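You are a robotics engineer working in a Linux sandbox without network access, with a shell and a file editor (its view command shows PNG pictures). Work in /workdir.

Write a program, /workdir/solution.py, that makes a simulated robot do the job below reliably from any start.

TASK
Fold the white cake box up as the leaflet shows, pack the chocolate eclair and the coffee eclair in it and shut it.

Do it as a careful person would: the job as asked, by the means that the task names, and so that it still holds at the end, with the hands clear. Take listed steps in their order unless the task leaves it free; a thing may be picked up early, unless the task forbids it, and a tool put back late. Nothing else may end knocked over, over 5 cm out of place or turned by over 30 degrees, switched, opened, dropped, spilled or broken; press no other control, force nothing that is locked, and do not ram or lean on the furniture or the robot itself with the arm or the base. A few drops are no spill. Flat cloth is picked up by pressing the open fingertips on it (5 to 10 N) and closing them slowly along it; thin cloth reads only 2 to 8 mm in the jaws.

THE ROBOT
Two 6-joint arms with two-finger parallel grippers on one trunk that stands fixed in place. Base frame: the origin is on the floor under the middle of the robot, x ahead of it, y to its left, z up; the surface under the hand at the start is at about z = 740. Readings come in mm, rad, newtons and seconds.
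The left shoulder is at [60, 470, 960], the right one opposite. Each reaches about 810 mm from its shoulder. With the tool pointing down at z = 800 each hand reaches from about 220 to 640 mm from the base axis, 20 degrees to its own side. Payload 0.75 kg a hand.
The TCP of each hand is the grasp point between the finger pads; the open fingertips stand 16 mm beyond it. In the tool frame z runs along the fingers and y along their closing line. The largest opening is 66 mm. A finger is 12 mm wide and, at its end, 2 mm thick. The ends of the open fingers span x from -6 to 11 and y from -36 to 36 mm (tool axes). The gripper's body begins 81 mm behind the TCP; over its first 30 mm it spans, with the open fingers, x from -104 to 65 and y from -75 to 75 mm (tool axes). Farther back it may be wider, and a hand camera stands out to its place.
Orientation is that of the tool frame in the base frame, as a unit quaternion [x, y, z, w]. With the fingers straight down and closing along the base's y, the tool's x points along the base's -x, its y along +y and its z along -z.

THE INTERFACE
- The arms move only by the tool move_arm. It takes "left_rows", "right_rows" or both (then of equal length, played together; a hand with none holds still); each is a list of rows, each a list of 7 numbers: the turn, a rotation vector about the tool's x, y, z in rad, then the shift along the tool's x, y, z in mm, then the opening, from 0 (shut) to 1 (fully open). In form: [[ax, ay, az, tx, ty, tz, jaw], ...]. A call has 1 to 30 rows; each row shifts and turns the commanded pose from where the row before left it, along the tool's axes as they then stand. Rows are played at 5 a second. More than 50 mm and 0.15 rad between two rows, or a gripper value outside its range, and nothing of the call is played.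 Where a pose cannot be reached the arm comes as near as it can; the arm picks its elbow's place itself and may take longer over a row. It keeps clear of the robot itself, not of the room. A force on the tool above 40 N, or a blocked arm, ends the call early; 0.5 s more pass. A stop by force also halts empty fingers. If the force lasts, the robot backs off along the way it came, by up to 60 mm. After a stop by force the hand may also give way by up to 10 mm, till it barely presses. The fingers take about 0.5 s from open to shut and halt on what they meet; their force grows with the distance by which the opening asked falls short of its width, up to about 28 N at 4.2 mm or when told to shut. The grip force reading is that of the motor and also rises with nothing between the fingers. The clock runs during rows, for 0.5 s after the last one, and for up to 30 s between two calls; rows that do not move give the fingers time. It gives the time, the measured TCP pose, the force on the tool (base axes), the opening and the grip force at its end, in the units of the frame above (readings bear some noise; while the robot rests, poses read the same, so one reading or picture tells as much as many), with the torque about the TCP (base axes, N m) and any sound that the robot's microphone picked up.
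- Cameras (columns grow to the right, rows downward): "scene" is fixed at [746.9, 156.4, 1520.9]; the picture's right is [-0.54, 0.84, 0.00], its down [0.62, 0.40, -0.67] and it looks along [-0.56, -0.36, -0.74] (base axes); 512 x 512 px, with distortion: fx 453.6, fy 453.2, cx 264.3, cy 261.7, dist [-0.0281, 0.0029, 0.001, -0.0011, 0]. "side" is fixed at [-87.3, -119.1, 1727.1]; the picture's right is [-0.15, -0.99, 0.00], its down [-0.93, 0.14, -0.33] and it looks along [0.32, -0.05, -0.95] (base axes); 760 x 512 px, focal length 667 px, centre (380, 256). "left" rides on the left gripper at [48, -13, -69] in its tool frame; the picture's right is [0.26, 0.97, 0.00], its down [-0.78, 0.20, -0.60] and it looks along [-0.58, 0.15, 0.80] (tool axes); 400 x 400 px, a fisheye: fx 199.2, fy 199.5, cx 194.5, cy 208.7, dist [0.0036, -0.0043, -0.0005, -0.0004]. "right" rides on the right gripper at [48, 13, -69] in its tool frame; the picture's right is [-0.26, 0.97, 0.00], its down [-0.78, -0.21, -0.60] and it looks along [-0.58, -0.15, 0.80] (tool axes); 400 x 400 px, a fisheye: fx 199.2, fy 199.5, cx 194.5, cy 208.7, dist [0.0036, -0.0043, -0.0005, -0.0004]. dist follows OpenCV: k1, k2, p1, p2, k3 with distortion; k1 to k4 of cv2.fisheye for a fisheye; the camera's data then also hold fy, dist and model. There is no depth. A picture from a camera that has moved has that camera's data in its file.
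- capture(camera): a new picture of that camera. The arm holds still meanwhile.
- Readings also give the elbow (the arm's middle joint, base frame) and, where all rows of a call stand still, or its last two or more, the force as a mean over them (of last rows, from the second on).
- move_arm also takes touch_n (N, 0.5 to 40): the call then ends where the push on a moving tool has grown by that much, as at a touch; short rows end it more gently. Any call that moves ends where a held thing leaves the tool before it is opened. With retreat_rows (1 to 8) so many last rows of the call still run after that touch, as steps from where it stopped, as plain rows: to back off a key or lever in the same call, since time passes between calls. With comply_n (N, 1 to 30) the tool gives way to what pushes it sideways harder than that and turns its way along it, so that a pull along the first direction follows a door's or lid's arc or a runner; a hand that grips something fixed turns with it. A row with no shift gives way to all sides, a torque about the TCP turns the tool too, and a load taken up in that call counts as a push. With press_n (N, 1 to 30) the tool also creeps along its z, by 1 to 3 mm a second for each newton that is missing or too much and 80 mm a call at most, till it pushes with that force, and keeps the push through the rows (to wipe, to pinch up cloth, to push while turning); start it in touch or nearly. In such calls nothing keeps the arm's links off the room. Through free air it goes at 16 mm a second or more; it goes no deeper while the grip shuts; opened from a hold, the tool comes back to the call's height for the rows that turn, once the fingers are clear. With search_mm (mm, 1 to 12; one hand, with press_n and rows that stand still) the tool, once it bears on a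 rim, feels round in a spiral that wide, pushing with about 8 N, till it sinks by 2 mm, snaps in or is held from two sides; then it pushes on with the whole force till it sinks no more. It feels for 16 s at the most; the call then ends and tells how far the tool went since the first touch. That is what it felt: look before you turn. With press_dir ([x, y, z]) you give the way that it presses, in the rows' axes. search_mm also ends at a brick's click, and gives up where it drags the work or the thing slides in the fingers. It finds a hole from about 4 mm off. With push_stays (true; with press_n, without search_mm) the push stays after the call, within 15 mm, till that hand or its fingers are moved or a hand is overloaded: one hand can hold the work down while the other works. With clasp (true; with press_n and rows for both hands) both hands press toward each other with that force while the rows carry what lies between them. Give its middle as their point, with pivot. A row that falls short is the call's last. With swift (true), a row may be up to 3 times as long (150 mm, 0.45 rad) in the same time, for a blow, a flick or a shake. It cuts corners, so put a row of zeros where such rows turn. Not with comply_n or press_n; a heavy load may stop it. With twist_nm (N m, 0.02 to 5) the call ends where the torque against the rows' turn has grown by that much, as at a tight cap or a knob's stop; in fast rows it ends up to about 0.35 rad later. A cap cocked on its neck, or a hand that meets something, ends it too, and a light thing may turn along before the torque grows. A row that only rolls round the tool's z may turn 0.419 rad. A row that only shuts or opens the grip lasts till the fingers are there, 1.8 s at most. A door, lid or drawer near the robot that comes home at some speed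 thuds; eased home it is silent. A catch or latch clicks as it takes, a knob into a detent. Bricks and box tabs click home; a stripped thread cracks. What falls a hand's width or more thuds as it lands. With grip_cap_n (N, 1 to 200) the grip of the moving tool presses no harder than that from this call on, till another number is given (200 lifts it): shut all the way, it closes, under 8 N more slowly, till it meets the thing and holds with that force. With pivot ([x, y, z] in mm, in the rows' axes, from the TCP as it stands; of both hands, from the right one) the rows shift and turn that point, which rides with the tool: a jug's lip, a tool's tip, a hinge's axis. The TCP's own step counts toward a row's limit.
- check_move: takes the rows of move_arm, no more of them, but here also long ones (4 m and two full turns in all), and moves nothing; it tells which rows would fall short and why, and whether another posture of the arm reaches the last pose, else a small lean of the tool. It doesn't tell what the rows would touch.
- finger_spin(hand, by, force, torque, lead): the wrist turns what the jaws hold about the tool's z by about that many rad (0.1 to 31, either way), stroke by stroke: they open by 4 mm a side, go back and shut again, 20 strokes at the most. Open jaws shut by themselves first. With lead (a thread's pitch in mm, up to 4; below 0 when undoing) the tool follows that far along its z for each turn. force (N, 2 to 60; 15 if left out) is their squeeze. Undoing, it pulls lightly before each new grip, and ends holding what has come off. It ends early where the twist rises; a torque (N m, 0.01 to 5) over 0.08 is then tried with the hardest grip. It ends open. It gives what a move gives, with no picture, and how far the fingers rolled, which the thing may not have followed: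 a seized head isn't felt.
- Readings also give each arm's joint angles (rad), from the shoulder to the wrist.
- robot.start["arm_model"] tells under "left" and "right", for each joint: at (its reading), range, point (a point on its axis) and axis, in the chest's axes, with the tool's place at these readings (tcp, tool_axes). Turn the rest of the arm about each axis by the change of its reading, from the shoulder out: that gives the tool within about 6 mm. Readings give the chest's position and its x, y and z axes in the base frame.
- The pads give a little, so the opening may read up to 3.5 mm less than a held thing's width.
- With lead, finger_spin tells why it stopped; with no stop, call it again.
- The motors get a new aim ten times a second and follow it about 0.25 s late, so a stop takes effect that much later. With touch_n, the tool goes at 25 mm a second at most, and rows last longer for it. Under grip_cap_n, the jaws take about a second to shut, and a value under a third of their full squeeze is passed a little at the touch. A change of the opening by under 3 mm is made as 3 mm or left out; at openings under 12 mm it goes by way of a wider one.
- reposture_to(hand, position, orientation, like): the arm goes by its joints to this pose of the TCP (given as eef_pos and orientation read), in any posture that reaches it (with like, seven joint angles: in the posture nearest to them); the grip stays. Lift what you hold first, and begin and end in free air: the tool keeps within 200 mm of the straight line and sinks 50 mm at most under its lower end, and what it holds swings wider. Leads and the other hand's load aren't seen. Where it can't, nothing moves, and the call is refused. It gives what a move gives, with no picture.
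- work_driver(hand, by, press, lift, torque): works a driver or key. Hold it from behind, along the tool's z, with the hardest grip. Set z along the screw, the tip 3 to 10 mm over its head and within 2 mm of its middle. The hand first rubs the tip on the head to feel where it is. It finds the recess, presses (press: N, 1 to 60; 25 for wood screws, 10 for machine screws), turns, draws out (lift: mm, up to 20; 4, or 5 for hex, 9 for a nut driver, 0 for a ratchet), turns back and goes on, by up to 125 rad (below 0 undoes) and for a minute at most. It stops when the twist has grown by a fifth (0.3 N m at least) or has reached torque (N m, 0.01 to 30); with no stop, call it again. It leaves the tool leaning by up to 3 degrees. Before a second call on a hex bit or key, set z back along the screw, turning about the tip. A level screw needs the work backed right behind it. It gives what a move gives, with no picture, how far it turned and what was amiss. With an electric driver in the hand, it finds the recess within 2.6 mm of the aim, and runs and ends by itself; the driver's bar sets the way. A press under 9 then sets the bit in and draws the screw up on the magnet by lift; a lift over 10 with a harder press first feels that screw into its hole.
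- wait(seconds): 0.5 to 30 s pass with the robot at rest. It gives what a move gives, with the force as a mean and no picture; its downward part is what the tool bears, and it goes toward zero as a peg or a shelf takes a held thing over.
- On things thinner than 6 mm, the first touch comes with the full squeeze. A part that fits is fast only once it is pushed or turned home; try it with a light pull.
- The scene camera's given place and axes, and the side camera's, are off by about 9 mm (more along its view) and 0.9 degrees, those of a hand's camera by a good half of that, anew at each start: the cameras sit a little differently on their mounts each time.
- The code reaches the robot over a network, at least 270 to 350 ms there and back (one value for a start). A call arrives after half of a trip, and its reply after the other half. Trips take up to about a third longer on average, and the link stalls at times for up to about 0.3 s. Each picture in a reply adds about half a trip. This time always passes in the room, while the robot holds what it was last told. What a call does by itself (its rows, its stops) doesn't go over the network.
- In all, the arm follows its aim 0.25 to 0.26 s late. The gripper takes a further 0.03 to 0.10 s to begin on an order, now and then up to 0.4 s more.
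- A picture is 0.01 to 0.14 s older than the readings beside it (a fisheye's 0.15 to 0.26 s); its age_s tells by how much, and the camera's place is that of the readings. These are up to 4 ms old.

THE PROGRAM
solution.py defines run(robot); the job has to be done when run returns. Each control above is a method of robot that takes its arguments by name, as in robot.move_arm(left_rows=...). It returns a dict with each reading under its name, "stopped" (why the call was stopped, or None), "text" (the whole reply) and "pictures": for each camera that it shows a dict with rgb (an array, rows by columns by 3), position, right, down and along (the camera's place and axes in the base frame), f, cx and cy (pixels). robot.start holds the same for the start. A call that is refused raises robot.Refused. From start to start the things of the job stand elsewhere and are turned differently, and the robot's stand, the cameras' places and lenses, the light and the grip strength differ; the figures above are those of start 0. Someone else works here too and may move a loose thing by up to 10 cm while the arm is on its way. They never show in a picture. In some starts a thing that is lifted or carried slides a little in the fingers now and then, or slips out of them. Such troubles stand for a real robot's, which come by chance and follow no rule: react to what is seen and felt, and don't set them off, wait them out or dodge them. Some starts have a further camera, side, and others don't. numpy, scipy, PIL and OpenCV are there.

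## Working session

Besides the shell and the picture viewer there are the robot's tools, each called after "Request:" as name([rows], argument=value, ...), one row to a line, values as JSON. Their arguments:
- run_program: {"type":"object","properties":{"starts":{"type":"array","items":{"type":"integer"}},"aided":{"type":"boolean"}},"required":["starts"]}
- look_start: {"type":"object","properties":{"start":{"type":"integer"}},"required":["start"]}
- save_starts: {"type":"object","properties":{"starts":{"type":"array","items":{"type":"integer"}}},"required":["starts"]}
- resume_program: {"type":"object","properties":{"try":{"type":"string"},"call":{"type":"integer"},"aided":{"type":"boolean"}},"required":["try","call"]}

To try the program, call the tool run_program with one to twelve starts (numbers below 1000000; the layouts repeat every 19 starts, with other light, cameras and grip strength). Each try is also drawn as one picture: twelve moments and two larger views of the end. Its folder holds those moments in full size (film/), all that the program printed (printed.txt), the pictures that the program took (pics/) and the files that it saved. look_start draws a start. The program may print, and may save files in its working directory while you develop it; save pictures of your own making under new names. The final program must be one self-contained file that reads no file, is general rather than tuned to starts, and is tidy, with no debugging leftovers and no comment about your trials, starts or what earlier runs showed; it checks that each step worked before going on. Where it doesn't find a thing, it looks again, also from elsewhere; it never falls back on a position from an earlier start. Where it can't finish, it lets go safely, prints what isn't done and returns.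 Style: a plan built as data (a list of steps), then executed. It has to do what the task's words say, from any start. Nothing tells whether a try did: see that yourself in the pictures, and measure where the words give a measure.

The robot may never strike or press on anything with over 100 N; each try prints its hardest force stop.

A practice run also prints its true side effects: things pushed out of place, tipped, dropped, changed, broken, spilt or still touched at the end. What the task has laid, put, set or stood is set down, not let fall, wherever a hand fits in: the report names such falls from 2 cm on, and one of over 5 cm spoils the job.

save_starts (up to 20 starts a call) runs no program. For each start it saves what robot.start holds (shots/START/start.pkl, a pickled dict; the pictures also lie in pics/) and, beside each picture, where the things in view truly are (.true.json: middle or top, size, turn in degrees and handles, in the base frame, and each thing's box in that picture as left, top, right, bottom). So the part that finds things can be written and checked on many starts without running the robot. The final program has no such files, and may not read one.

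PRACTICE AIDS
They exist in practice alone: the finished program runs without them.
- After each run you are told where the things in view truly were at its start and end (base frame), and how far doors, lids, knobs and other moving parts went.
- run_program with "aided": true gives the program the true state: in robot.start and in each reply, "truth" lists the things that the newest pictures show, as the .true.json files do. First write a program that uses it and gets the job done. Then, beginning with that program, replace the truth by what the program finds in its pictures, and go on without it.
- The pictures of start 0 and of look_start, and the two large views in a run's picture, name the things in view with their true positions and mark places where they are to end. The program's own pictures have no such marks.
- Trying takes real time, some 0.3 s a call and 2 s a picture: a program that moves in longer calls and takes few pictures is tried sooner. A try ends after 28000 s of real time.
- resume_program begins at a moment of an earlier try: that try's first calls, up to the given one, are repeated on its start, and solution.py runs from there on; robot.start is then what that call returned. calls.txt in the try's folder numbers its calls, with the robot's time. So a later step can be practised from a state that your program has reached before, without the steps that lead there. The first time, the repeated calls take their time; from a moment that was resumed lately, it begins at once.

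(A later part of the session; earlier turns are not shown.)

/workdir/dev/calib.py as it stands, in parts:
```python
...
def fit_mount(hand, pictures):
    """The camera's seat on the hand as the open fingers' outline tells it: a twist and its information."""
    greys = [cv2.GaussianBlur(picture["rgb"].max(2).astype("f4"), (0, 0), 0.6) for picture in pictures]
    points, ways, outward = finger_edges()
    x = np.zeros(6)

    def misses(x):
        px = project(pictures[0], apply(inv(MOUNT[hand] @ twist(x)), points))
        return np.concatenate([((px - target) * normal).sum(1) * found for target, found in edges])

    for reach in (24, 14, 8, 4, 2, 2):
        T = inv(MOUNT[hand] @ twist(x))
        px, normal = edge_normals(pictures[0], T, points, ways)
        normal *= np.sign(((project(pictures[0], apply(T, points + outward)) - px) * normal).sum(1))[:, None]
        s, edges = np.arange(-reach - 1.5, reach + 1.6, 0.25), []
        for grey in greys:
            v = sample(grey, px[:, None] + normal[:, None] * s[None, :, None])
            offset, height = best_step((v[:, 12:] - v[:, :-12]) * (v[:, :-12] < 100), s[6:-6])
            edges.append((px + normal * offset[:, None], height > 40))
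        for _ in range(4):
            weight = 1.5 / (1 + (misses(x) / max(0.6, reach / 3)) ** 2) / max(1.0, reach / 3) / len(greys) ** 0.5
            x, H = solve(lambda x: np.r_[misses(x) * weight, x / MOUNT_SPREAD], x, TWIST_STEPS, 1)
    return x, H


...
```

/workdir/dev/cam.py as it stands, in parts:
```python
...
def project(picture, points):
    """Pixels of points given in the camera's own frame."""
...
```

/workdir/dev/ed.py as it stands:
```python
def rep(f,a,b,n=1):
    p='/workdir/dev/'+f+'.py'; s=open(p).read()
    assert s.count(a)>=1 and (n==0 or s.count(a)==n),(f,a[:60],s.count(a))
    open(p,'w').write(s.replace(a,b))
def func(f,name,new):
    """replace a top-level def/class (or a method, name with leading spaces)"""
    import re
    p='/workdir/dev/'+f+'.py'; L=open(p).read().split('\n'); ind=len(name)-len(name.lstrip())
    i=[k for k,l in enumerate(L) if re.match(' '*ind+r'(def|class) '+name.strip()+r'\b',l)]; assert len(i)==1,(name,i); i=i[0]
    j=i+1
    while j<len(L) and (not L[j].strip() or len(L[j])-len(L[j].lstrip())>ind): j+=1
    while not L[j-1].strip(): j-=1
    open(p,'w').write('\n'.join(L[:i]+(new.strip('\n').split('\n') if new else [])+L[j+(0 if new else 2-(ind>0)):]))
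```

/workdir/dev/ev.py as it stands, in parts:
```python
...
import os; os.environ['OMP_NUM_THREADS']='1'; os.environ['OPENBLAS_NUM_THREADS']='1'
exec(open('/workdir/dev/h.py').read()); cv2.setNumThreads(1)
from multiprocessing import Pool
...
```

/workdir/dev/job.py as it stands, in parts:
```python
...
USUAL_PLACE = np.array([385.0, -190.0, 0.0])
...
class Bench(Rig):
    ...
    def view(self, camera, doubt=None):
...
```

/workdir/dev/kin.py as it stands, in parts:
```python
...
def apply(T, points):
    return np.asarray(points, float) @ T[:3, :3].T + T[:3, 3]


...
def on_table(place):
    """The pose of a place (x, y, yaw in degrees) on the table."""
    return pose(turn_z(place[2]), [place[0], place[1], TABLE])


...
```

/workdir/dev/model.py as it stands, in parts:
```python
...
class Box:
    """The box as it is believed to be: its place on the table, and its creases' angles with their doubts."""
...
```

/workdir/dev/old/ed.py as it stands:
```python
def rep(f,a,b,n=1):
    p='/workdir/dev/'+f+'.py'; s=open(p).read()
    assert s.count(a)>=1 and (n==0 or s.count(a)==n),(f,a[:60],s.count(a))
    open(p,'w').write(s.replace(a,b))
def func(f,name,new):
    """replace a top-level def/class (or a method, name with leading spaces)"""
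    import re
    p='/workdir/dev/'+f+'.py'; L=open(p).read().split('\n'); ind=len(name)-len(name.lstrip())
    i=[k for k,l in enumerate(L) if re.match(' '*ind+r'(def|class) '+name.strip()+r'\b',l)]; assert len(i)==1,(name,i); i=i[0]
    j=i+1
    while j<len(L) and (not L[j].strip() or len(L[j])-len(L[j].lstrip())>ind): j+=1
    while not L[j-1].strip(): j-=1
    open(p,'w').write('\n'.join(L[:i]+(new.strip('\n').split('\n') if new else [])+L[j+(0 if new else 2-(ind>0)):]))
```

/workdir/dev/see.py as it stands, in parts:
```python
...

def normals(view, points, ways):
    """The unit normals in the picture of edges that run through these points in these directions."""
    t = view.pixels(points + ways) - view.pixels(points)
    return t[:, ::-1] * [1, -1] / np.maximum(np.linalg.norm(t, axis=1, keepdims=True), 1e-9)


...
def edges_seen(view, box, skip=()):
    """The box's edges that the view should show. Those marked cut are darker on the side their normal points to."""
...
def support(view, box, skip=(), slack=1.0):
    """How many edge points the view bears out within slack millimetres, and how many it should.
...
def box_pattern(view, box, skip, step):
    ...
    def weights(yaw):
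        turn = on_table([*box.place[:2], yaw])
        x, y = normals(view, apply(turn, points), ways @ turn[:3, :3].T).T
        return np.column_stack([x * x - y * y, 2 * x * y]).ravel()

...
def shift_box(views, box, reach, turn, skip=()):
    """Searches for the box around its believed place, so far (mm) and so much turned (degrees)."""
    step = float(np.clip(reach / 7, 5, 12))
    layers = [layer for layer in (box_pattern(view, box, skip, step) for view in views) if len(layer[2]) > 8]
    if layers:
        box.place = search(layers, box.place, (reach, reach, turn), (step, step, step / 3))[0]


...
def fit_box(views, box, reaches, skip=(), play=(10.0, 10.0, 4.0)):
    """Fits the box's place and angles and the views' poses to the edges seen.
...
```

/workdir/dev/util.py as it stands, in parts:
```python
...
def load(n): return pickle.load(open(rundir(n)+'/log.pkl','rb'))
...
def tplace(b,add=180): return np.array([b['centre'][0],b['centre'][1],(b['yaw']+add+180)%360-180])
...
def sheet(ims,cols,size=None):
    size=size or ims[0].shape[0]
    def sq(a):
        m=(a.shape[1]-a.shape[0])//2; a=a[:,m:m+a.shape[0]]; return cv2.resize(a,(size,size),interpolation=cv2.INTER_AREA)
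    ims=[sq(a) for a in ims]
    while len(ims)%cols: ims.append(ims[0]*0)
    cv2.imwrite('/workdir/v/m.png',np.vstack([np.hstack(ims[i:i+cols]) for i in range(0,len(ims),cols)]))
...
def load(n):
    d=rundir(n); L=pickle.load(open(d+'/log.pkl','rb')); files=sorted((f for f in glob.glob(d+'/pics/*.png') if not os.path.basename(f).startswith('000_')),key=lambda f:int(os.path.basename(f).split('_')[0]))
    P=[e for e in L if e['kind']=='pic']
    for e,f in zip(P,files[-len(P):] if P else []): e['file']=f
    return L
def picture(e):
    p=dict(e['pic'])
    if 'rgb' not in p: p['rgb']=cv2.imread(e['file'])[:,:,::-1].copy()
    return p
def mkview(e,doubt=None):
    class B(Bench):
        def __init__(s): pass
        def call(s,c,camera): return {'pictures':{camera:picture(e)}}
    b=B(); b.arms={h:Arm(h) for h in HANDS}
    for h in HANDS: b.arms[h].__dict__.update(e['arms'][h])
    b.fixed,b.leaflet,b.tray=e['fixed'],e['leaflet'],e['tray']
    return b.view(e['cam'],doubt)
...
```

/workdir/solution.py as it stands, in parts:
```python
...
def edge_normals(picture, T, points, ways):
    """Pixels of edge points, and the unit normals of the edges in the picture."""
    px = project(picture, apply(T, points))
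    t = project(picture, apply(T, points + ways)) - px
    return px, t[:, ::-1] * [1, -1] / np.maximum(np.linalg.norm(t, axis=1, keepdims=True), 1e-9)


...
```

```bash
cd /workdir/dev; python - <<'EOF'
exec(open('/workdir/dev/ed.py').read())
func('see','normals','''
def normals(picture, T, points, ways):
    """The unit normals in a picture of edges that run through these points in these directions."""
    t = project(picture, apply(T, points + ways)) - project(picture, apply(T, points))
    return t[:, ::-1] * [1, -1] / np.maximum(np.linalg.norm(t, axis=1, keepdims=True), 1e-9)
''')
rep('see','normals(view, points, ways)','normals(view.picture, view.T, points, ways)')
rep('see','''        turn = on_table([*box.place[:2], yaw])
        x, y = normals(view, apply(turn, points), ways @ turn[:3, :3].T).T''','''        x, y = normals(view.picture, view.T @ on_table([*box.place[:2], yaw]), points, ways).T''')
rep('calib','''        px, normal = edge_normals(pictures[0], T, points, ways)''','''        px, normal = project(pictures[0], apply(T, points)), normals(pictures[0], T, points, ways)''')
EOF
time python sv.py
```

```text
70.2 ++-+ 2 7s place[-8.4  4.8  0.2] tray[ 1.6 -2.4 -0.2] leaf[-4.9 -2.3  0.8] hand-fixed mean[-0.4 -1.  -0. ] sd[0.9 0.8 0.1]
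70.7 ++-+ 0 7s place[-0.4  0.4 -1. ] tray[-5.9 -4.2  0.9] leaf[4.1 5.3 0.1] hand-fixed mean[ 0.4 -1.4  0.2] sd[1.  0.9 0.1]
71.0 ++-+ 1 7s place[-2.3  1.5 -0.5] tray[-1.4 -1.9 -0.3] leaf[ 6.4 -0.6 -1. ] hand-fixed mean[ 0.2 -1.9  0.2] sd[1.  1.3 0.1]
71.1 -+-+ 6 6s place[-6.1 -0.7 -0.1] tray[-0.5 -7.   2.2] leaf[-8.5 -1.5  0.6] hand-fixed mean[ 0.6 -1.7 -0.1] sd[0.8 1.  0.2]
71.10 ++-+ 0 8s place[-2.3 -1.1 -0.5] tray[-7.3  1.2  0.3] leaf[ 2.5 -1.8 -0.3] hand-fixed mean[-0.4 -1.3  0. ] sd[0.8 1.  0.1]
71.11 ++-+ 1 7s place[-1.5 -3.3 -0.3] tray[-2.3 -2.3 -2.1] leaf[2.9 0.4 0.2] hand-fixed mean[-0.  -0.9 -0. ] sd[0.9 1.  0.1]
71.12 ++-- 3 6s place[ 0.3  4.2 -0. ] tray[-4.  -2.6  0.2] leaf[0.1 0.7 0.1] hand-fixed mean[ 1.2 -1.9  0. ] sd[1.2 0.9 0.2]
71.13 ++-+ 2 6s place[ 1.3 -1.  -0.5] tray[-3.1 -3.  -1.1] leaf[-0.4 -1.3 -0.1] hand-fixed mean[ 0.8 -2.5  0.1] sd[1.1 1.7 0.2]
71.3 ++-+ 0 7s place[-1.5  3.2 -0.1] tray[-4.   0.6  1.7] leaf[-1.1 -0.4  0.9] hand-fixed mean[ 0.7 -1.7  0.1] sd[0.8 1.2 0.1]
71.4 ++-+ 3 8s place[-2.1 -2.7 -0.6] tray[-2.7  2.1 -1.7] leaf[-10.6  -0.4  -0.1] hand-fixed mean[ 0.1 -2.   0.1] sd[0.9 2.3 0.1]
71.5 ++-+ 1 8s place[-3.1 -0.9  0.1] tray[-0.  -0.2 -1.9] leaf[-0.3  1.7 -0.7] hand-fixed mean[-0.2 -1.6 -0.1] sd[1.2 0.8 0.1]
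71.6 ++-- 1 8s place[-4.3 -0.9 -0.7] tray[-3.5 -1.3  3.9] leaf[-1.8  0.5 -0. ] hand-fixed mean[-0.1 -1.3  0. ] sd[1.1 1.  0.2]
71.8 ++-+ 0 6s place[-6.3  0.4 -0.4] tray[-1.9 -2.   1.3] leaf[0.5 0.6 0.1] hand-fixed mean[ 0.1  0.3 -0. ] sd[0.9 1.5 0.1]
71.9 ++-+ 1 7s place[-2.7  1.8  0.9] tray[ 1.9 -3.1  2.5] leaf[-0.7 -0.1 -0.1] hand-fixed mean[ 1.3 -2.1  0.1] sd[1.1 1.4 0.1]
real	1m33.663s
user	3m0.784s
sys	0m1.463s
```

```bash
cd /workdir/dev; cat > /tmp/a.py <<'EOF'
exec(open('/workdir/dev/h.py').read())
ims=[]
for key,k in (('71.1',0),('71.12',3),('71.6',3)):
    L=load(key); P=[e for e in L if e['kind']=='pic']; e=P[k]
    v=mkview(e,(0.02,10.0) if k==0 else (0.08,20.)); b=Box(USUAL_PLACE); shift_box([v],b,230,38); print(b.place,tplace(e['truth']['box']))
    fit_box([v], b, (12, 6, 3, 2), play=(60.0, 60.0, 10.0)); print(key,e['cam'],support(v,b))
    im=v.picture['rgb'][:,:,::-1].copy(); im=cv2.resize(im,None,fx=2,fy=2)
    for q in edges_seen(v,b).px: cv2.circle(im,tuple((q*2+.5).round().astype(int)),2,(0,0,255),-1)
    ims.append(im)
sheet(ims,3,560)
EOF
python /tmp/a.py
```

```text
[ 345.  -362.     1.3] [317. -82. -15.]
71.1 scene [ 49.8 194.2]
[ 293.  -382.     2.7] [284. -47.   7.]
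71.12 right [ 44.6 234.3]
[ 289.  -378.    -2.7] [345. -47. -16.]
71.6 right [ 35.1 234.7]
```

View /workdir/v/m.png

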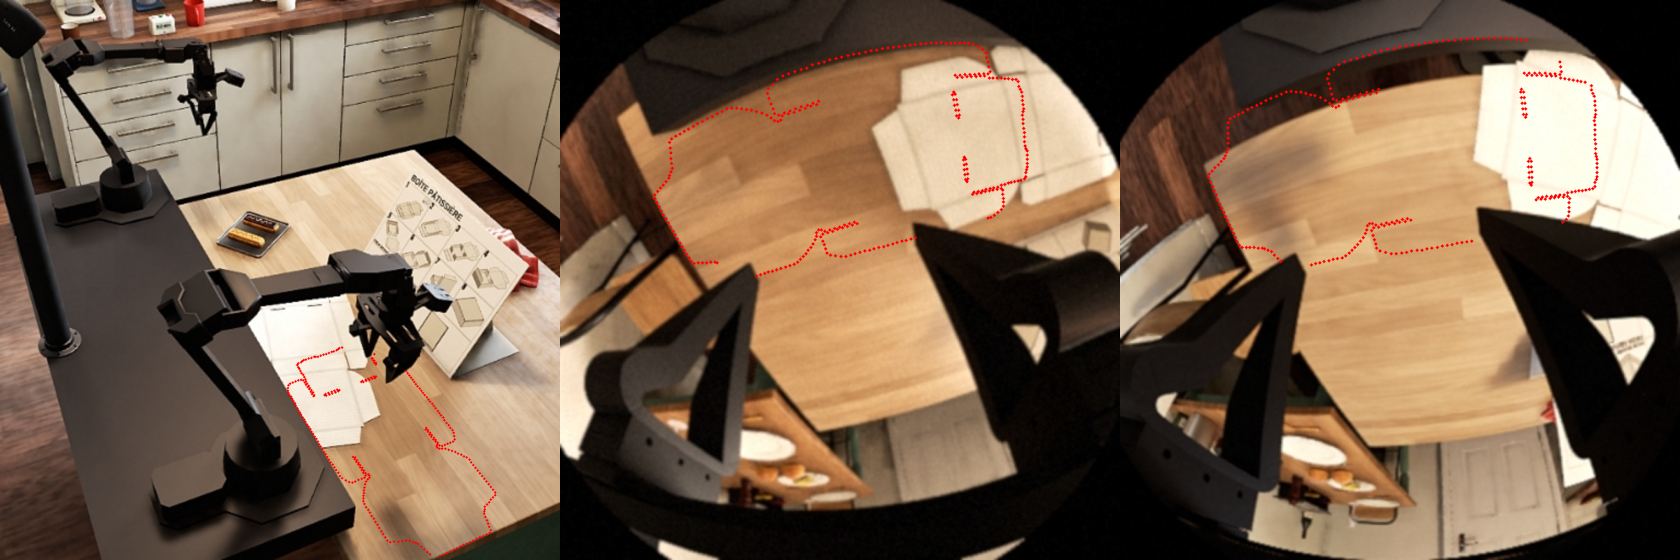

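```bash
cd /workdir/dev; cat > /tmp/a.py <<'EOF'
exec(open('/workdir/dev/util.py').read())
for d in sorted(glob.glob('/workdir/runs/0[67]*')):
    try: L=pickle.load(open(d+'/log.pkl','rb'))
    except Exception: continue
    last={};out=[]
    for e in L:
        if 'truth' not in e or not isinstance(e['truth'],dict): continue
        for n in ('chocolate eclair','coffee eclair','small baking tray','cake box leaflet','box'):
            if n in e['truth']:
                c=np.array(e['truth'][n]['centre'])
                fn=[s.split(':')[0] for s in e.get('stack',[])]
                if n in last and np.linalg.norm(c-last[n])>(25 if n=='box' else 6) and not {'drag','carry'}&set(fn) or (n!='box' and n in last and np.linalg.norm(c-last[n])>6): out.append(f"{e['n']}:{n[:4]}{(c-last[n]).astype(int)}{[f for f in fn if f not in('call','play','go','move','travel')][:1]}")
                last[n]=c
    if out: print(d[-12:],' '.join(out)[:420])
EOF
python /tmp/a.py
```

```text
s/060_start2 447:box[44 -6  3][] 480:box[42  0  4][]
s/061_start2 482:box[ 53 -19   0][] 557:box[-35 -24   1][] 615:box[ -9 -32   1][] 642:box[15 15 26][] 645:box[ -8 -24 -17][] 650:box[ 3 43  0][]
s/064_start2 721:box[ 21 -24   0][] 723:box[ 28 -33   0][]
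s/068_start0 306:box[-13  34   0]['back_off'] 332:choc[-5 13  0]['back_off'] 332:coff[-4 13  0]['back_off'] 332:box[-12  29   0]['back_off'] 338:smal[-4 13  0]['park']
/070_start12 780:box[-4 10 72]['rise'] 782:box[ 43  63 -71]['park'] 1429:box[ -3 152   0]['trace'] 1436:box[-7 22 34]['together'] 1440:box[ -1   2 -25]['shut_lid'] 1441:box[  3 -83   0]['shut_lid'] 1475:box[-7 37  0]['trace'] 1487:box[  3 -51   0]['shut_lid']
s/070_start2 876:choc[ 0  0 68]['pack_eclair'] 877:choc[ -40 -141    0]['pack_eclair'] 878:choc[ -92 -146    0]['pack_eclair'] 879:choc[-16 -13  -2]['pack_eclair'] 880:choc[ -1  -2 -48]['pack_eclair'] 883:choc[  0  -1 -13]['pack_eclair'] 911:coff[ 0 -1 72]['pack_eclair'] 912:coff[ -25 -105   -2]['pack_eclair'] 913:coff[ -50 -109   -2]['pack_eclair'] 915:coff[  0  -1 -51]['pack_eclair'] 918:coff[  0   1 -17]['pack_eclair']
s/070_start5 327:choc[6 4 0]['carry'] 327:coff[9 1 0]['carry'] 348:smal[7 2 0]['fold_ear'] 1197:choc[ 2 -1 75]['pack_eclair'] 1198:choc[-149 -246   -4]['pack_eclair'] 1199:choc[  0   0 -49]['pack_eclair'] 1202:choc[  0   0 -17]['pack_eclair'] 1220:coff[-3  2 69]['pack_eclair'] 1221:coff[  5 -88   2]['pack_eclair'] 1222:choc[-3 -9  0]['pack_eclair'] 1222:coff[-25 -84  -3]['pack_eclair'] 1223:coff[-10 -20  -2]['pack_eclair'] 1224:c
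s/070_start7 1025:choc[-2  1 72]['pack_eclair'] 1026:choc[-124 -313   -2]['pack_eclair'] 1027:choc[  0   2 -47]['pack_eclair'] 1028:choc[ 3  5 -7]['settle'] 1030:choc[ -1  -1 -15]['pack_eclair'] 1053:coff[ 0  0 73]['pack_eclair'] 1054:coff[ -11 -255   -5]['pack_eclair'] 1055:coff[  1  -1 -46]['pack_eclair'] 1056:coff[ 2  4 -6]['settle'] 1058:coff[  0   0 -15]['pack_eclair']
s/071_start5 338:choc[7 4 0]['carry'] 338:coff[11 -1  0]['carry'] 361:smal[9 1 0]['fold_ear']
s/073_start4 588:box[-1 10 70]['rise'] 590:box[ 32  21 -71]['park']
```

```bash
cd /workdir/dev && wc -l *.py && cat model.py
```

```text
    21 cal.py
    81 calib.py
    39 cam.py
    38 ds.py
    13 ed.py
    31 ev.py
    33 h.py
   300 job.py
   118 kin.py
    50 lg.py
    13 maps.py
    15 mk.py
   151 model.py
    19 mont.py
   503 ops.py
   116 plan.py
   266 rig.py
   319 see.py
   102 shim.py
    16 st.py
    51 sv.py
   176 t1.py
    10 tr.py
    76 util.py
  2557 total


# ---------------------------------------------------------------- the box

# The flat blank in the box frame: u across (away from the robot), v toward the front wall, z up.
BOARD = 3.0
HALF_PANELS = {
    # name: (parent, hinge point, hinge axis, outline of the half at u > 0)
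    "base": (None, None, None, [(0, 86.6), (81.5, 86.6), (81.5, -86.6), (0, -86.6)]),
    "front": ("base", (0, 86.6), X, [(0, 135.6), (81.5, 135.6), (81.5, 86.6), (0, 86.6)]),
    "top": ("front", (0, 135.6), X, [(0, 142.3), (79, 142.3), (79, 135.6), (0, 135.6)]),
    "inner": ("top", (0, 142.3), X, [(0, 188.5), (27, 188.5), (29, 192), (61, 192), (63, 188.5),
                                     (76.3, 188.5), (79, 142.3), (0, 142.3)]),
    "back": ("base", (0, -86.6), -X, [(0, -86.6), (81.5, -86.6), (81.5, -135.5), (0, -135.5)]),
    "lid": ("back", (0, -135.5), -X, [(0, -135.5), (77.2, -135.5), (77.2, -299.1), (0, -299.1)]),
    "flap": ("lid", (0, -299.1), -X, [(0, -299.1), (72, -299.1), (60, -339), (0, -339)]),
}
PAIRED_PANELS = {
    "side": ("base", (81.5, 0), -Y, [(81.5, 83.3), (130.5, 83.3), (130.5, -83.3), (81.5, -83.3)]),
    "front ear": ("side", (0, 83.3), X, [(84.5, 83.3), (84.5, 142), (118, 142), (129, 122), (129, 83.3)]),
    "back ear": ("side", (0, -83.3), -X, [(84.5, -83.3), (129, -83.3), (129, -119), (118, -139.5),
                                          (84.5, -139.5)]),
    "wing": ("lid", (77.2, 0), -Y, [(77.2, -142), (87, -146), (97, -156), (108, -171), (117, -187),
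                                    (117, -277), (77.2, -292)]),
}
SIDES = {"far": 1, "near": -1}


def build_panels():
    panels = {}
    for name, (parent, point, axis, half) in HALF_PANELS.items():
        panels[name] = (parent, point, axis, np.array(half[1:-1] + [(-u, v) for u, v in half[-2:0:-1]], float))
    for side, sign in SIDES.items():
        for name, (parent, point, axis, outline) in PAIRED_PANELS.items():
            panels[f"{side} {name}"] = (f"{side} side" if parent == "side" else parent, (point[0] * sign, point[1]),
                                        axis * [1, sign, 1], np.array(outline[::sign], float) * [sign, 1])
    return panels


PANELS = build_panels()
NAMES = list(PANELS)
SLOT = np.array([(27, 77.7), (63, 77.7), (63, 81.8), (27, 81.8)])
PLAN_ORIGIN = np.array([140, 350])


def folds(angles):
    """Each panel's angle to its parent. The narrow top and the inner wall share one angle between them."""
    return np.array([angles.get("top", 0) / 2 if name in ("top", "inner") else angles.get(name, 0) for name in PANELS])


def panel_poses(angles):
    """For each panel, where its flat points get to (box frame) at these crease angles in degrees."""
    poses = {"base": np.eye(4)}
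    for (name, (parent, point, axis, _)), fold in list(zip(PANELS.items(), folds(angles)))[1:]:
        R, c = rot(axis * np.radians(fold)), np.array([*point, BOARD / 2])
        poses[name] = poses[parent] @ pose(R, c - R @ c)
    return poses


def with_children(names):
    """These panels and all that hang on them."""
    names = set(names)
    for name, (parent, *_) in PANELS.items():
        if parent in names:
            names.add(name)
    return names


def along_outline(corners, step):
    """Evenly spaced points round a polygon, and the outline's direction at each."""
    points, ways = [], []
    for a, b in zip(corners, np.roll(corners, -1, 0)):
        count = max(1, round(np.linalg.norm(b - a) / step))
        points += [a + (b - a) * (k + 0.5) / count for k in range(count)]
        ways += [unit(b - a)] * count
    return np.array(points), np.array(ways)


def draw_plan():
    """The flat blank as a map of panel numbers, one cell to a millimetre."""
    plan = np.full((560, 280), -1, "i1")
    for number, (*_, outline) in enumerate(PANELS.values()):
        cv2.fillPoly(plan, [np.round((outline + PLAN_ORIGIN) * 8).astype("i4")], number, shift=3)
    return plan


PLAN = draw_plan()


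def panel_at(points):
    u, v = np.moveaxis(np.clip(np.round(points[..., :2] + PLAN_ORIGIN), 0, [279, 559]).astype(int), -1, 0)
    return PLAN[v, u]


Rim = namedtuple("Rim", "panel face point way out crease")


def build_rim():
    """Points round both faces (1 inner, -1 outer) of all flat panels, with the directions along and out of them.

    crease is the number of the panel that hinges at a point, and 0 on a cut edge."""
    outlines = [(number, panel[3]) for number, panel in enumerate(PANELS.values())] + [(0, SLOT), (0, SLOT - [90, 0])]
    parts = []
    for (number, outline), face in product(outlines, (1, -1)):
        points, ways = along_outline(np.column_stack([outline, np.full(len(outline), BOARD * (face > 0))]), 7.0)
        beside = panel_at(points + 1.6 * np.cross(Z, ways))
        crease = np.where((beside >= 0) & (beside != number), np.maximum(beside, number), 0)
        parts.append((np.full(len(points), number), np.full(len(points), face), points, ways, np.cross(Z, ways), crease))
    return Rim(*map(np.concatenate, zip(*parts)))


RIM = build_rim()


def turned(poses, vectors):
    return np.einsum("nij,nj->ni", poses[:, :3, :3], vectors)


def carried(poses, points):
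    return turned(poses, points) + poses[:, :3, 3]


def placed_panels(place, angles):
    """The poses of all panels in the base frame."""
    return on_table(place) @ np.array(list(panel_poses(angles).values()))


class Box:
    """The box as it is believed to be: its place on the table, and its creases' angles with their doubts.

    outcomes are other states that it may be in, each an angle and a doubt for some creases."""

    def __init__(self, place):
        self.place = np.array(place, float)
        self.angles = {name: 0.0 for name in PANELS if name not in ("base", "inner")}
        self.doubts = dict.fromkeys(self.angles, 0.0)
        self.outcomes = []

    def expect(self, name, angle, doubt):
        self.angles[name], self.doubts[name] = float(angle), doubt

    def supposing(self, outcome, least):
        """A copy with an outcome's angles and doubts, and at least so much doubt about every started crease."""
        box = Box(self.place)
        for name in self.angles:
            angle, doubt = outcome.get(name, (self.angles[name], self.doubts[name]))
            box.expect(name, angle, doubt and max(doubt, least))
        return box

    def rim(self):
        return carried(placed_panels(self.place, self.angles)[RIM.panel], RIM.point)
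```

```bash
cd /workdir/dev && cat see.py
```

```text
# ---------------------------------------------------------------- seeing


def ramp(x, low, high):
    return np.clip((x - low) / (high - low), 0, 1)


def sample(image, pixels):
    return cv2.remap(image, pixels[..., 0].astype("f4"), pixels[..., 1].astype("f4"), cv2.INTER_LINEAR)


def best_step(strength, offsets):
    """Place and height of each row's peak, to a fraction of a sample."""
    k = np.clip(strength.argmax(1), 1, strength.shape[1] - 2)
    a, b, c = (strength[np.arange(len(k)), k + d] for d in (-1, 0, 1))
    shift = np.clip(0.5 * (a - c) / np.minimum(a - 2 * b + c, -1e-6), -1, 1)
    return offsets[k] + shift * (offsets[1] - offsets[0]), b


def solve(residuals, x, steps, rounds):
    """Gauss-Newton with difference quotients; returns the estimate and its information matrix."""
    for _ in range(rounds):
        r = residuals(x)
        J = np.column_stack([(residuals(x + e * step) - r) / step for e, step in zip(np.eye(len(x)), steps)])
        H = J.T @ J
        x = x - np.linalg.solve(H + 1e-9 * np.eye(len(x)), J.T @ r)
    return x, H


TWIST_STEPS = np.array([1e-4] * 3 + [1e-2] * 3)
WORK_AREA = np.array(list(product(range(270, 560, 8), range(-600, 380, 8), [TABLE])), float)


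class View:
    """A picture, its camera's pose and how well that is known (rad, mm), and what each pixel seems to be.

    white is 1 on board and -1 on wood; grain is the direction of the edge at a pixel, as the cosine and sine of
    twice its angle; clear is 0 where something else is known to be."""

    def __init__(self, picture, camera, doubt):
        self.picture, self.T, self.doubt = picture, inv(camera), np.repeat(doubt, 3)
        self.rgb = cv2.GaussianBlur(picture["rgb"].astype("f4"), (0, 0), 0.7)
        red, _, blue = cv2.split(self.rgb)
        tint = np.log((blue + 10) / (red + 10))
        table = self.pixels(WORK_AREA)[None]
        level = max(float(np.percentile(sample(red, table), 96)), 60.0)
        light = red / level
        wood, board = tint_levels(np.sort(sample(tint, table)[sample(light, table) > 0.5]))
        white = 2 * ramp(tint, 0.7 * wood + 0.3 * board, 0.25 * wood + 0.75 * board) - 1
        self.white = (white * np.where(white > 0, ramp(light, 0.35, 0.55), ramp(light, 0.15, 0.3))).astype("f4")
        icing = (1 - ramp(light, 0.35, 0.55)) * ramp(-tint, -board + 0.12, -board + 0.3)
        self.pastry = np.maximum(ramp(-tint, -wood + 0.12, -wood + 0.4), icing).astype("f4")
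        dx, dy = (cv2.Sobel(np.log(self.rgb + 12), -1, *order, scale=1 / 8) for order in ((1, 0), (0, 1)))
        xx, yy, xy = (cv2.GaussianBlur((a * b).mean(2), (0, 0), 1.0) for a, b in ((dx, dx), (dy, dy), (dx, dy)))
        self.grain = np.dstack([xx - yy, 2 * xy]) / (xx + yy + PAR['eps'] ** 2)[..., None]
        self.clear = np.ones_like(red)

    def pixels(self, points):
        return project(self.picture, apply(self.T, points))

    def scale(self, points):
        """Pixels to a millimetre at these points."""
        return self.picture["f"] / np.linalg.norm(apply(self.T, points), axis=-1)

    def shows(self, px):
        height, width = self.clear.shape
        return (px.min(1) > 3) & (px[:, 0] < width - 4) & (px[:, 1] < height - 4) & (
            np.hypot(px[:, 0] - self.picture["cx"], px[:, 1] - self.picture["cy"]) < 1.03 * self.picture["f"])

    def outside(self, bodies):
        """The pixels that no body covers; each is convex and given by points in the base frame."""
        mask = np.ones_like(self.clear)
        for body in bodies:
            ahead = body[apply(self.T, body)[:, 2] > 5]
            if len(ahead) > 2:
                cv2.fillConvexPoly(mask, cv2.convexHull(np.round(self.pixels(ahead)).astype("i4")), 0)
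        return mask


def tint_levels(tints):
    """The tints of wood and of board, from the sorted tints of the table's lit pixels."""
    if len(tints) < 20:
        return -0.58, -0.14
    count = np.arange(1, len(tints))
    low = np.cumsum(tints)[:-1] / count
    high = (tints.sum() - low * count) / count[::-1]
    split = np.argmax(count * count[::-1] * (high - low) ** 2) + 1
    wood, board = np.median(tints[:split]), np.median(tints[split:])
    if board - wood < 0.25 or board < -0.38:
        wood = np.median(tints)
        board = wood + 0.42
    return wood, board


def search(layers, centre, reach, step, rounds=2):
    """The place on the table (x, y, yaw) at which a pattern scores best, and that score.

    Each layer is a view, an image of it, the pattern's points, and their weights or a function of the yaw for them."""
    centre, reach, step = (np.array(a, float) for a in (centre, reach, step))
    for _ in range(rounds):
        xs, ys, yaws = (c + s * np.arange(-round(r / s), round(r / s) + 1) for c, r, s in zip(centre, reach, step))
        spots = np.array(list(product(xs, ys, [TABLE])))
        scores = np.array([sum(sample(image, view.pixels(spots[:, None] + points @ turn_z(yaw).T)).reshape(len(spots), -1)
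                               @ (weights(yaw) if callable(weights) else weights) for view, image, points, weights in layers) for yaw in yaws])
        i, j = np.unravel_index(scores.argmax(), scores.shape)
        centre, reach, step = np.array([*spots[j, :2], yaws[i]]), step * 2 / 3, step / 3
    return centre, scores.max()


def normals(picture, T, points, ways):
    """The unit normals in a picture of edges that run through these points in these directions."""
    t = project(picture, apply(T, points + ways)) - project(picture, apply(T, points))
    return t[:, ::-1] * [1, -1] / np.maximum(np.linalg.norm(t, axis=1, keepdims=True), 1e-9)


Edges = namedtuple("Edges", "panel flat point way px normal cut")


def edges_seen(view, box, skip=()):
    """The box's edges that the view should show. Those marked cut are darker on the side their normal points to."""
    poses = placed_panels(box.place, box.angles)
    back = np.linalg.inv(poses)[:, :3]
    eyes = back @ inv(view.T)[:, 3]
    sight = eyes[RIM.panel] - RIM.point
    sight /= np.linalg.norm(sight, axis=1, keepdims=True)
    fold, facing, bared = folds(box.angles)[RIM.crease], sight[:, 2] * RIM.face > 0, (sight * RIM.out).sum(1) > 0.25
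    flat = RIM.point - RIM.out * (RIM.face * BOARD / 2 * np.tan(np.radians(np.minimum(fold, 90)) / 2))[:, None]
    points = carried(poses[RIM.panel], flat)
    cut = (RIM.crease == 0) & (bared | (poses[RIM.panel, 2, 2] * RIM.face > 0.6))
    wanted = np.where(facing, (RIM.crease == 0) | (fold > 30), cut & bared & (points[:, 2] > TABLE + 8))
    wanted &= (np.abs((sight * RIM.way).sum(1)) < 0.95) & ~np.isin(NAMES, list(skip))[RIM.panel]
    panel, flat, points, cut, ways = (a[wanted] for a in (RIM.panel, flat, points, cut, RIM.way * RIM.face[:, None]))
    local = points @ back[..., :3].transpose(0, 2, 1) + back[:, None, :, 3]
    t = (local[..., 2] - BOARD / 2) / (local[..., 2] - eyes[:, None, 2])
    numbers = np.arange(len(poses))[:, None]
    hidden = (t > 0) & (t < 1) & (panel_at(local + t[..., None] * (eyes[:, None] - local)) == numbers) & (numbers != panel)
    px, ways = view.pixels(points), turned(poses[panel], ways)
    keep = ~hidden.any(0) & view.shows(px) & (sample(view.clear, px[None])[0] > 0.5)
    return Edges(*(a[keep] for a in (panel, flat, points, ways, px, normals(view.picture, view.T, points, ways), cut)))


def contrasts(view, edges, offsets, span):
    """For each edge point, the picture's contrast between offsets along its normal (pixels) so many entries apart."""
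    grid = edges.px[:, None] + edges.normal[:, None] * offsets[..., None]
    along = (edges.normal[:, ::-1] * [1, -1] * view.scale(edges.point)[:, None])[:, None]
    profile = np.mean([sample(view.rgb, grid + along * d) for d in (-3, -1, 1, 3)], 0)
    drop = (profile[:, :-span] - profile[:, span:]) / (profile.max(1, keepdims=True) + 25)
    return np.where(edges.cut[:, None], drop[..., 2], PAR['dullc'] * np.abs(drop).max(2)) * sample(view.clear, grid[:, span:])


def support(view, box, skip=(), slack=1.0):
    """How many edge points the view bears out within slack millimetres, and how many it should.

    Points that fall together in the picture share one count."""
    edges = edges_seen(view, box, skip)
    if not len(edges.px):
        return np.zeros(2)
    scale = view.scale(edges.point)
    found = contrasts(view, edges, np.outer(np.maximum(1.0, slack * scale), np.arange(-2, 3)), 2)
    found = (ramp(found, PAR['c0'], PAR['c1']) * [0.85, 1, 0.85]).max(1)
    near = np.maximum(2.5, 3.6 * scale)
    sharing = cKDTree(edges.px).query_ball_point(edges.px, near, return_length=True)
    return np.array([(found / sharing).sum(), (1 / sharing).sum()])


def box_pattern(view, box, skip, step):
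    """A layer for the search: the box's edges, on the view's grain blurred to suit the search's step."""
    edges = edges_seen(view, box, skip)
    every = slice(None, None, 1 + len(edges.px) // 130)
    B = inv(on_table(box.place))
    points, ways = apply(B, edges.point[every]), edges.way[every] @ B[:3, :3].T

    def weights(yaw):
        x, y = normals(view.picture, view.T @ on_table([*box.place[:2], yaw]), points, ways).T
        return np.column_stack([x * x - y * y, 2 * x * y]).ravel()

    blur = 0.45 * step * view.scale(on_table(box.place)[:3, 3])
    return view, cv2.GaussianBlur(view.grain * view.clear[..., None], (0, 0), blur), points, weights


def shift_box(views, box, reach, turn, skip=()):
    """Searches for the box around its believed place, so far (mm) and so much turned (degrees)."""
    step = float(np.clip(reach / 7, 5, 12))
    layers = [layer for layer in (box_pattern(view, box, skip, step) for view in views) if len(layer[2]) > 8]
    if layers:
        box.place = search(layers, box.place, (reach, reach, turn), (step, step, step / 3))[0]


def match_edges(view, box, skip, reach):
    """The edge points that the view shows within so many pixels, each moved to where it is seen."""
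    edges = edges_seen(view, box, skip)
    if not len(edges.px):
        return edges
    s = np.arange(-reach - 1.5, reach + 1.6, 0.5)
    offset, contrast = best_step(contrasts(view, edges, s[None], 4) * np.exp(-0.5 * (s[2:-2] / reach) ** 2), s[2:-2])
    edges = edges._replace(px=edges.px + edges.normal * offset[:, None])
    return Edges(*(a[contrast > PAR['floor']] for a in edges))


def fit_box(views, box, reaches, skip=(), play=(10.0, 10.0, 4.0)):
    """Fits the box's place and angles and the views' poses to the edges seen.

    Returns the information on the last view's twist."""
    names = [name for name, doubt in box.doubts.items() if doubt > 0 and name not in skip]
    first = 3 + len(names)
    start = np.r_[box.place, [box.angles[name] for name in names], np.zeros(6 * len(views))]
    spread = np.concatenate([play, [box.doubts[name] for name in names]] + [view.doubt for view in views])
    steps = np.r_[[1e-2] * first, np.tile(TWIST_STEPS, len(views))]
    seats, x = [view.T for view in views], start

    def misses(x):
        poses = placed_panels(x[:3], {**box.angles, **dict(zip(names, x[3:]))})
        return np.concatenate([((project(view.picture, apply(twist(turn) @ seat, carried(poses[e.panel], e.flat)))
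                                 - e.px) * e.normal).sum(1)
                               for view, seat, turn, e in zip(views, seats, x[first:].reshape(-1, 6), matches)])

    for reach in reaches:
        matches = [match_edges(view, box, skip, reach) for view in views]
        trust = np.concatenate([np.where(edges.cut, 1.0, PAR['dull']) for edges in matches]) / max(1.0, reach / 3) * PAR['trust']
        for _ in range(2):
            weight = trust / (1 + (misses(x) / max(0.8, reach / 3)) ** 2) ** PAR['pw']
            x, H = solve(lambda x: np.r_[misses(x) * weight, (x - start) / spread], x, steps, 1)
        box.place = x[:3]
        box.angles.update(zip(names, x[3:first]))
        for view, seat, turn in zip(views, seats, x[first:].reshape(-1, 6)):
            view.T = twist(turn) @ seat
    return H[-6:, -6:]


def scan_crease(views, box, name, expected, skip):
    """Sets a crease to the angle that the views bear out best."""
    doubt, (step, slack) = box.doubts[name], (1.5, 2.5) if name == "lid" else (3.0, 1.3)

    def merit(angle):
        box.angles[name] = angle
        found, wanted = sum(support(view, box, skip, slack) for view in views)
        return found - PAR['miss'] * wanted - PAR['prior'] * ((angle - expected) / doubt) ** 2

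    box.angles[name] = max(np.arange(max(0.0, expected - 3 * doubt), expected + 3 * doubt, step), key=merit)


UNSURE = 8.0
PAR = dict(eps=0.03, c0=0.05, c1=0.16, dullc=0.8, floor=0.05, dull=0.5, trust=1.0, pw=1.0, miss=0.25, prior=1.5)


def track_box(views, box, reach):
    """Brings the belief about the box up to date; returns how many edge points are borne out, and of how many."""
    unsure = [name for name, doubt in box.doubts.items() if doubt >= UNSURE]
    shift_box(views, box, reach, reach / 4, with_children(unsure))
    fit_box(views, box, (4, 2), with_children(unsure))
    for k, name in enumerate(unsure):
        scan_crease(views, box, name, box.angles[name], with_children(unsure[k + 1:]))
        fit_box(views, box, (4,), with_children(unsure[k + 1:]))
    fit_box(views, box, (4, 3, 2))
    return sum(support(view, box) for view in views)


LEAFLET_HALF, LEAFLET_LEAN, LEAFLET_TOP = 210.0, 0.415, 265.0
TRAY_HALF = np.array([85.0, 70.0])


def leaflet_points(ys, zs, back=0.0):
    return np.array([[LEAFLET_LEAN * z + back, y, z] for y, z in product(ys, zs)])


def prism(section, half):
    """Points along the edges of a prism that runs along y, given by its section in x and z."""
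    ring = np.concatenate([section, along_outline(np.array(section, float), 25.0)[0]])
    return np.array([(x, y, z) for y in np.linspace(-half, half, 11) for x, z in ring])


LEAFLET_BODY = prism([(-6, 0), (LEAFLET_LEAN * LEAFLET_TOP - 4, LEAFLET_TOP + 8), (200, 0)], LEAFLET_HALF + 8)
TRAY_BODY = prism([(-91, 0), (-91, 12), (91, 12), (91, 0)], 76)


def find_leaflet(views, box):
    """The place of the middle of the leaflet's foot, searched for beyond the blank."""
    across, up = np.linspace(-200, 200, 21), np.linspace(15, 150, 7)
    inside = np.concatenate([leaflet_points(across, [9]), leaflet_points([-202, 202], up)])
    outside = np.concatenate([leaflet_points(across, [0], -9), leaflet_points([-220, 220], up)])
    weights = np.repeat([1.0, -1.0], len(inside))
    layers = [(view, view.white * view.clear * view.outside([box.rim()]), np.concatenate([inside, outside]), weights)
              for view in views if inv(view.T)[0, 3] < box.place[0] + 140]
    return search(layers, (box.place[0] + 220, box.place[1], 0), (110, 240, 27), (10, 16, 3))


def eclair_pattern():
    """Points on an eclair and round it, and their weights."""
    length = np.linspace(-42, 42, 8)
    on = [(x, y, 16) for x, y in product((-12, -5, 5, 12), length)] + [(x, y, 14) for x, y in product((-7, 0, 7), (-48, 48))]
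    off = [(x, y, 12) for x, y in product((-27, -21, 21, 27), length)] + [(x, y, 12) for x, y in product((-9, 0, 9), (-59, 59))]
    return np.array(on + off, float), np.repeat([1.0, -1.0], len(on)) / len(on)


ECLAIR_PATTERN = eclair_pattern()


def find_tray(views, box):
    """The tray's place, searched for beside the blank: no wood within its rim, two eclairs, and wood all round."""
    rim = along_outline(np.array([[-1, -1, 0], [1, -1, 0], [1, 1, 0], [-1, 1, 0]]) * [*TRAY_HALF, 0], 25.0)[0]
    points = np.concatenate([rim * [0.88, 0.87, 0] + 4 * Z, rim * [1.14, 1.17, 0]])
    weights = np.repeat([0.5, -0.5], len(rim)) / len(rim)
    pair = np.concatenate([ECLAIR_PATTERN[0][::3] + X * x for x in (-38, 38)]), np.tile(ECLAIR_PATTERN[1][::3], 2)
    layers = [layer for view in views for layer in ((view, np.minimum(view.white + 1, 1), points, weights),
                                                    (view, view.pastry, *pair))]
    place, score = search(layers, (400, box.place[1] + 400, 0), (180, 170, 84), (12, 12, 12), 3)
    return place, score / len(views)


def find_eclair(views, centre, reach, others=()):
    """The place of the most eclair-like thing near a point, other than those at given places, and how like it is."""
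    layers = []
    for view in views:
        taken = [apply(on_table(other), [[-22, -58, 14], [22, -58, 14], [22, 58, 14], [-22, 58, 14]]) for other in others]
        layers.append((view, view.pastry * view.outside(taken), *ECLAIR_PATTERN))
    place, score = search(layers, (centre[0], centre[1], 0), (*reach, 84), (8, 8, 12), 3)
    return place, score / len(views)
```

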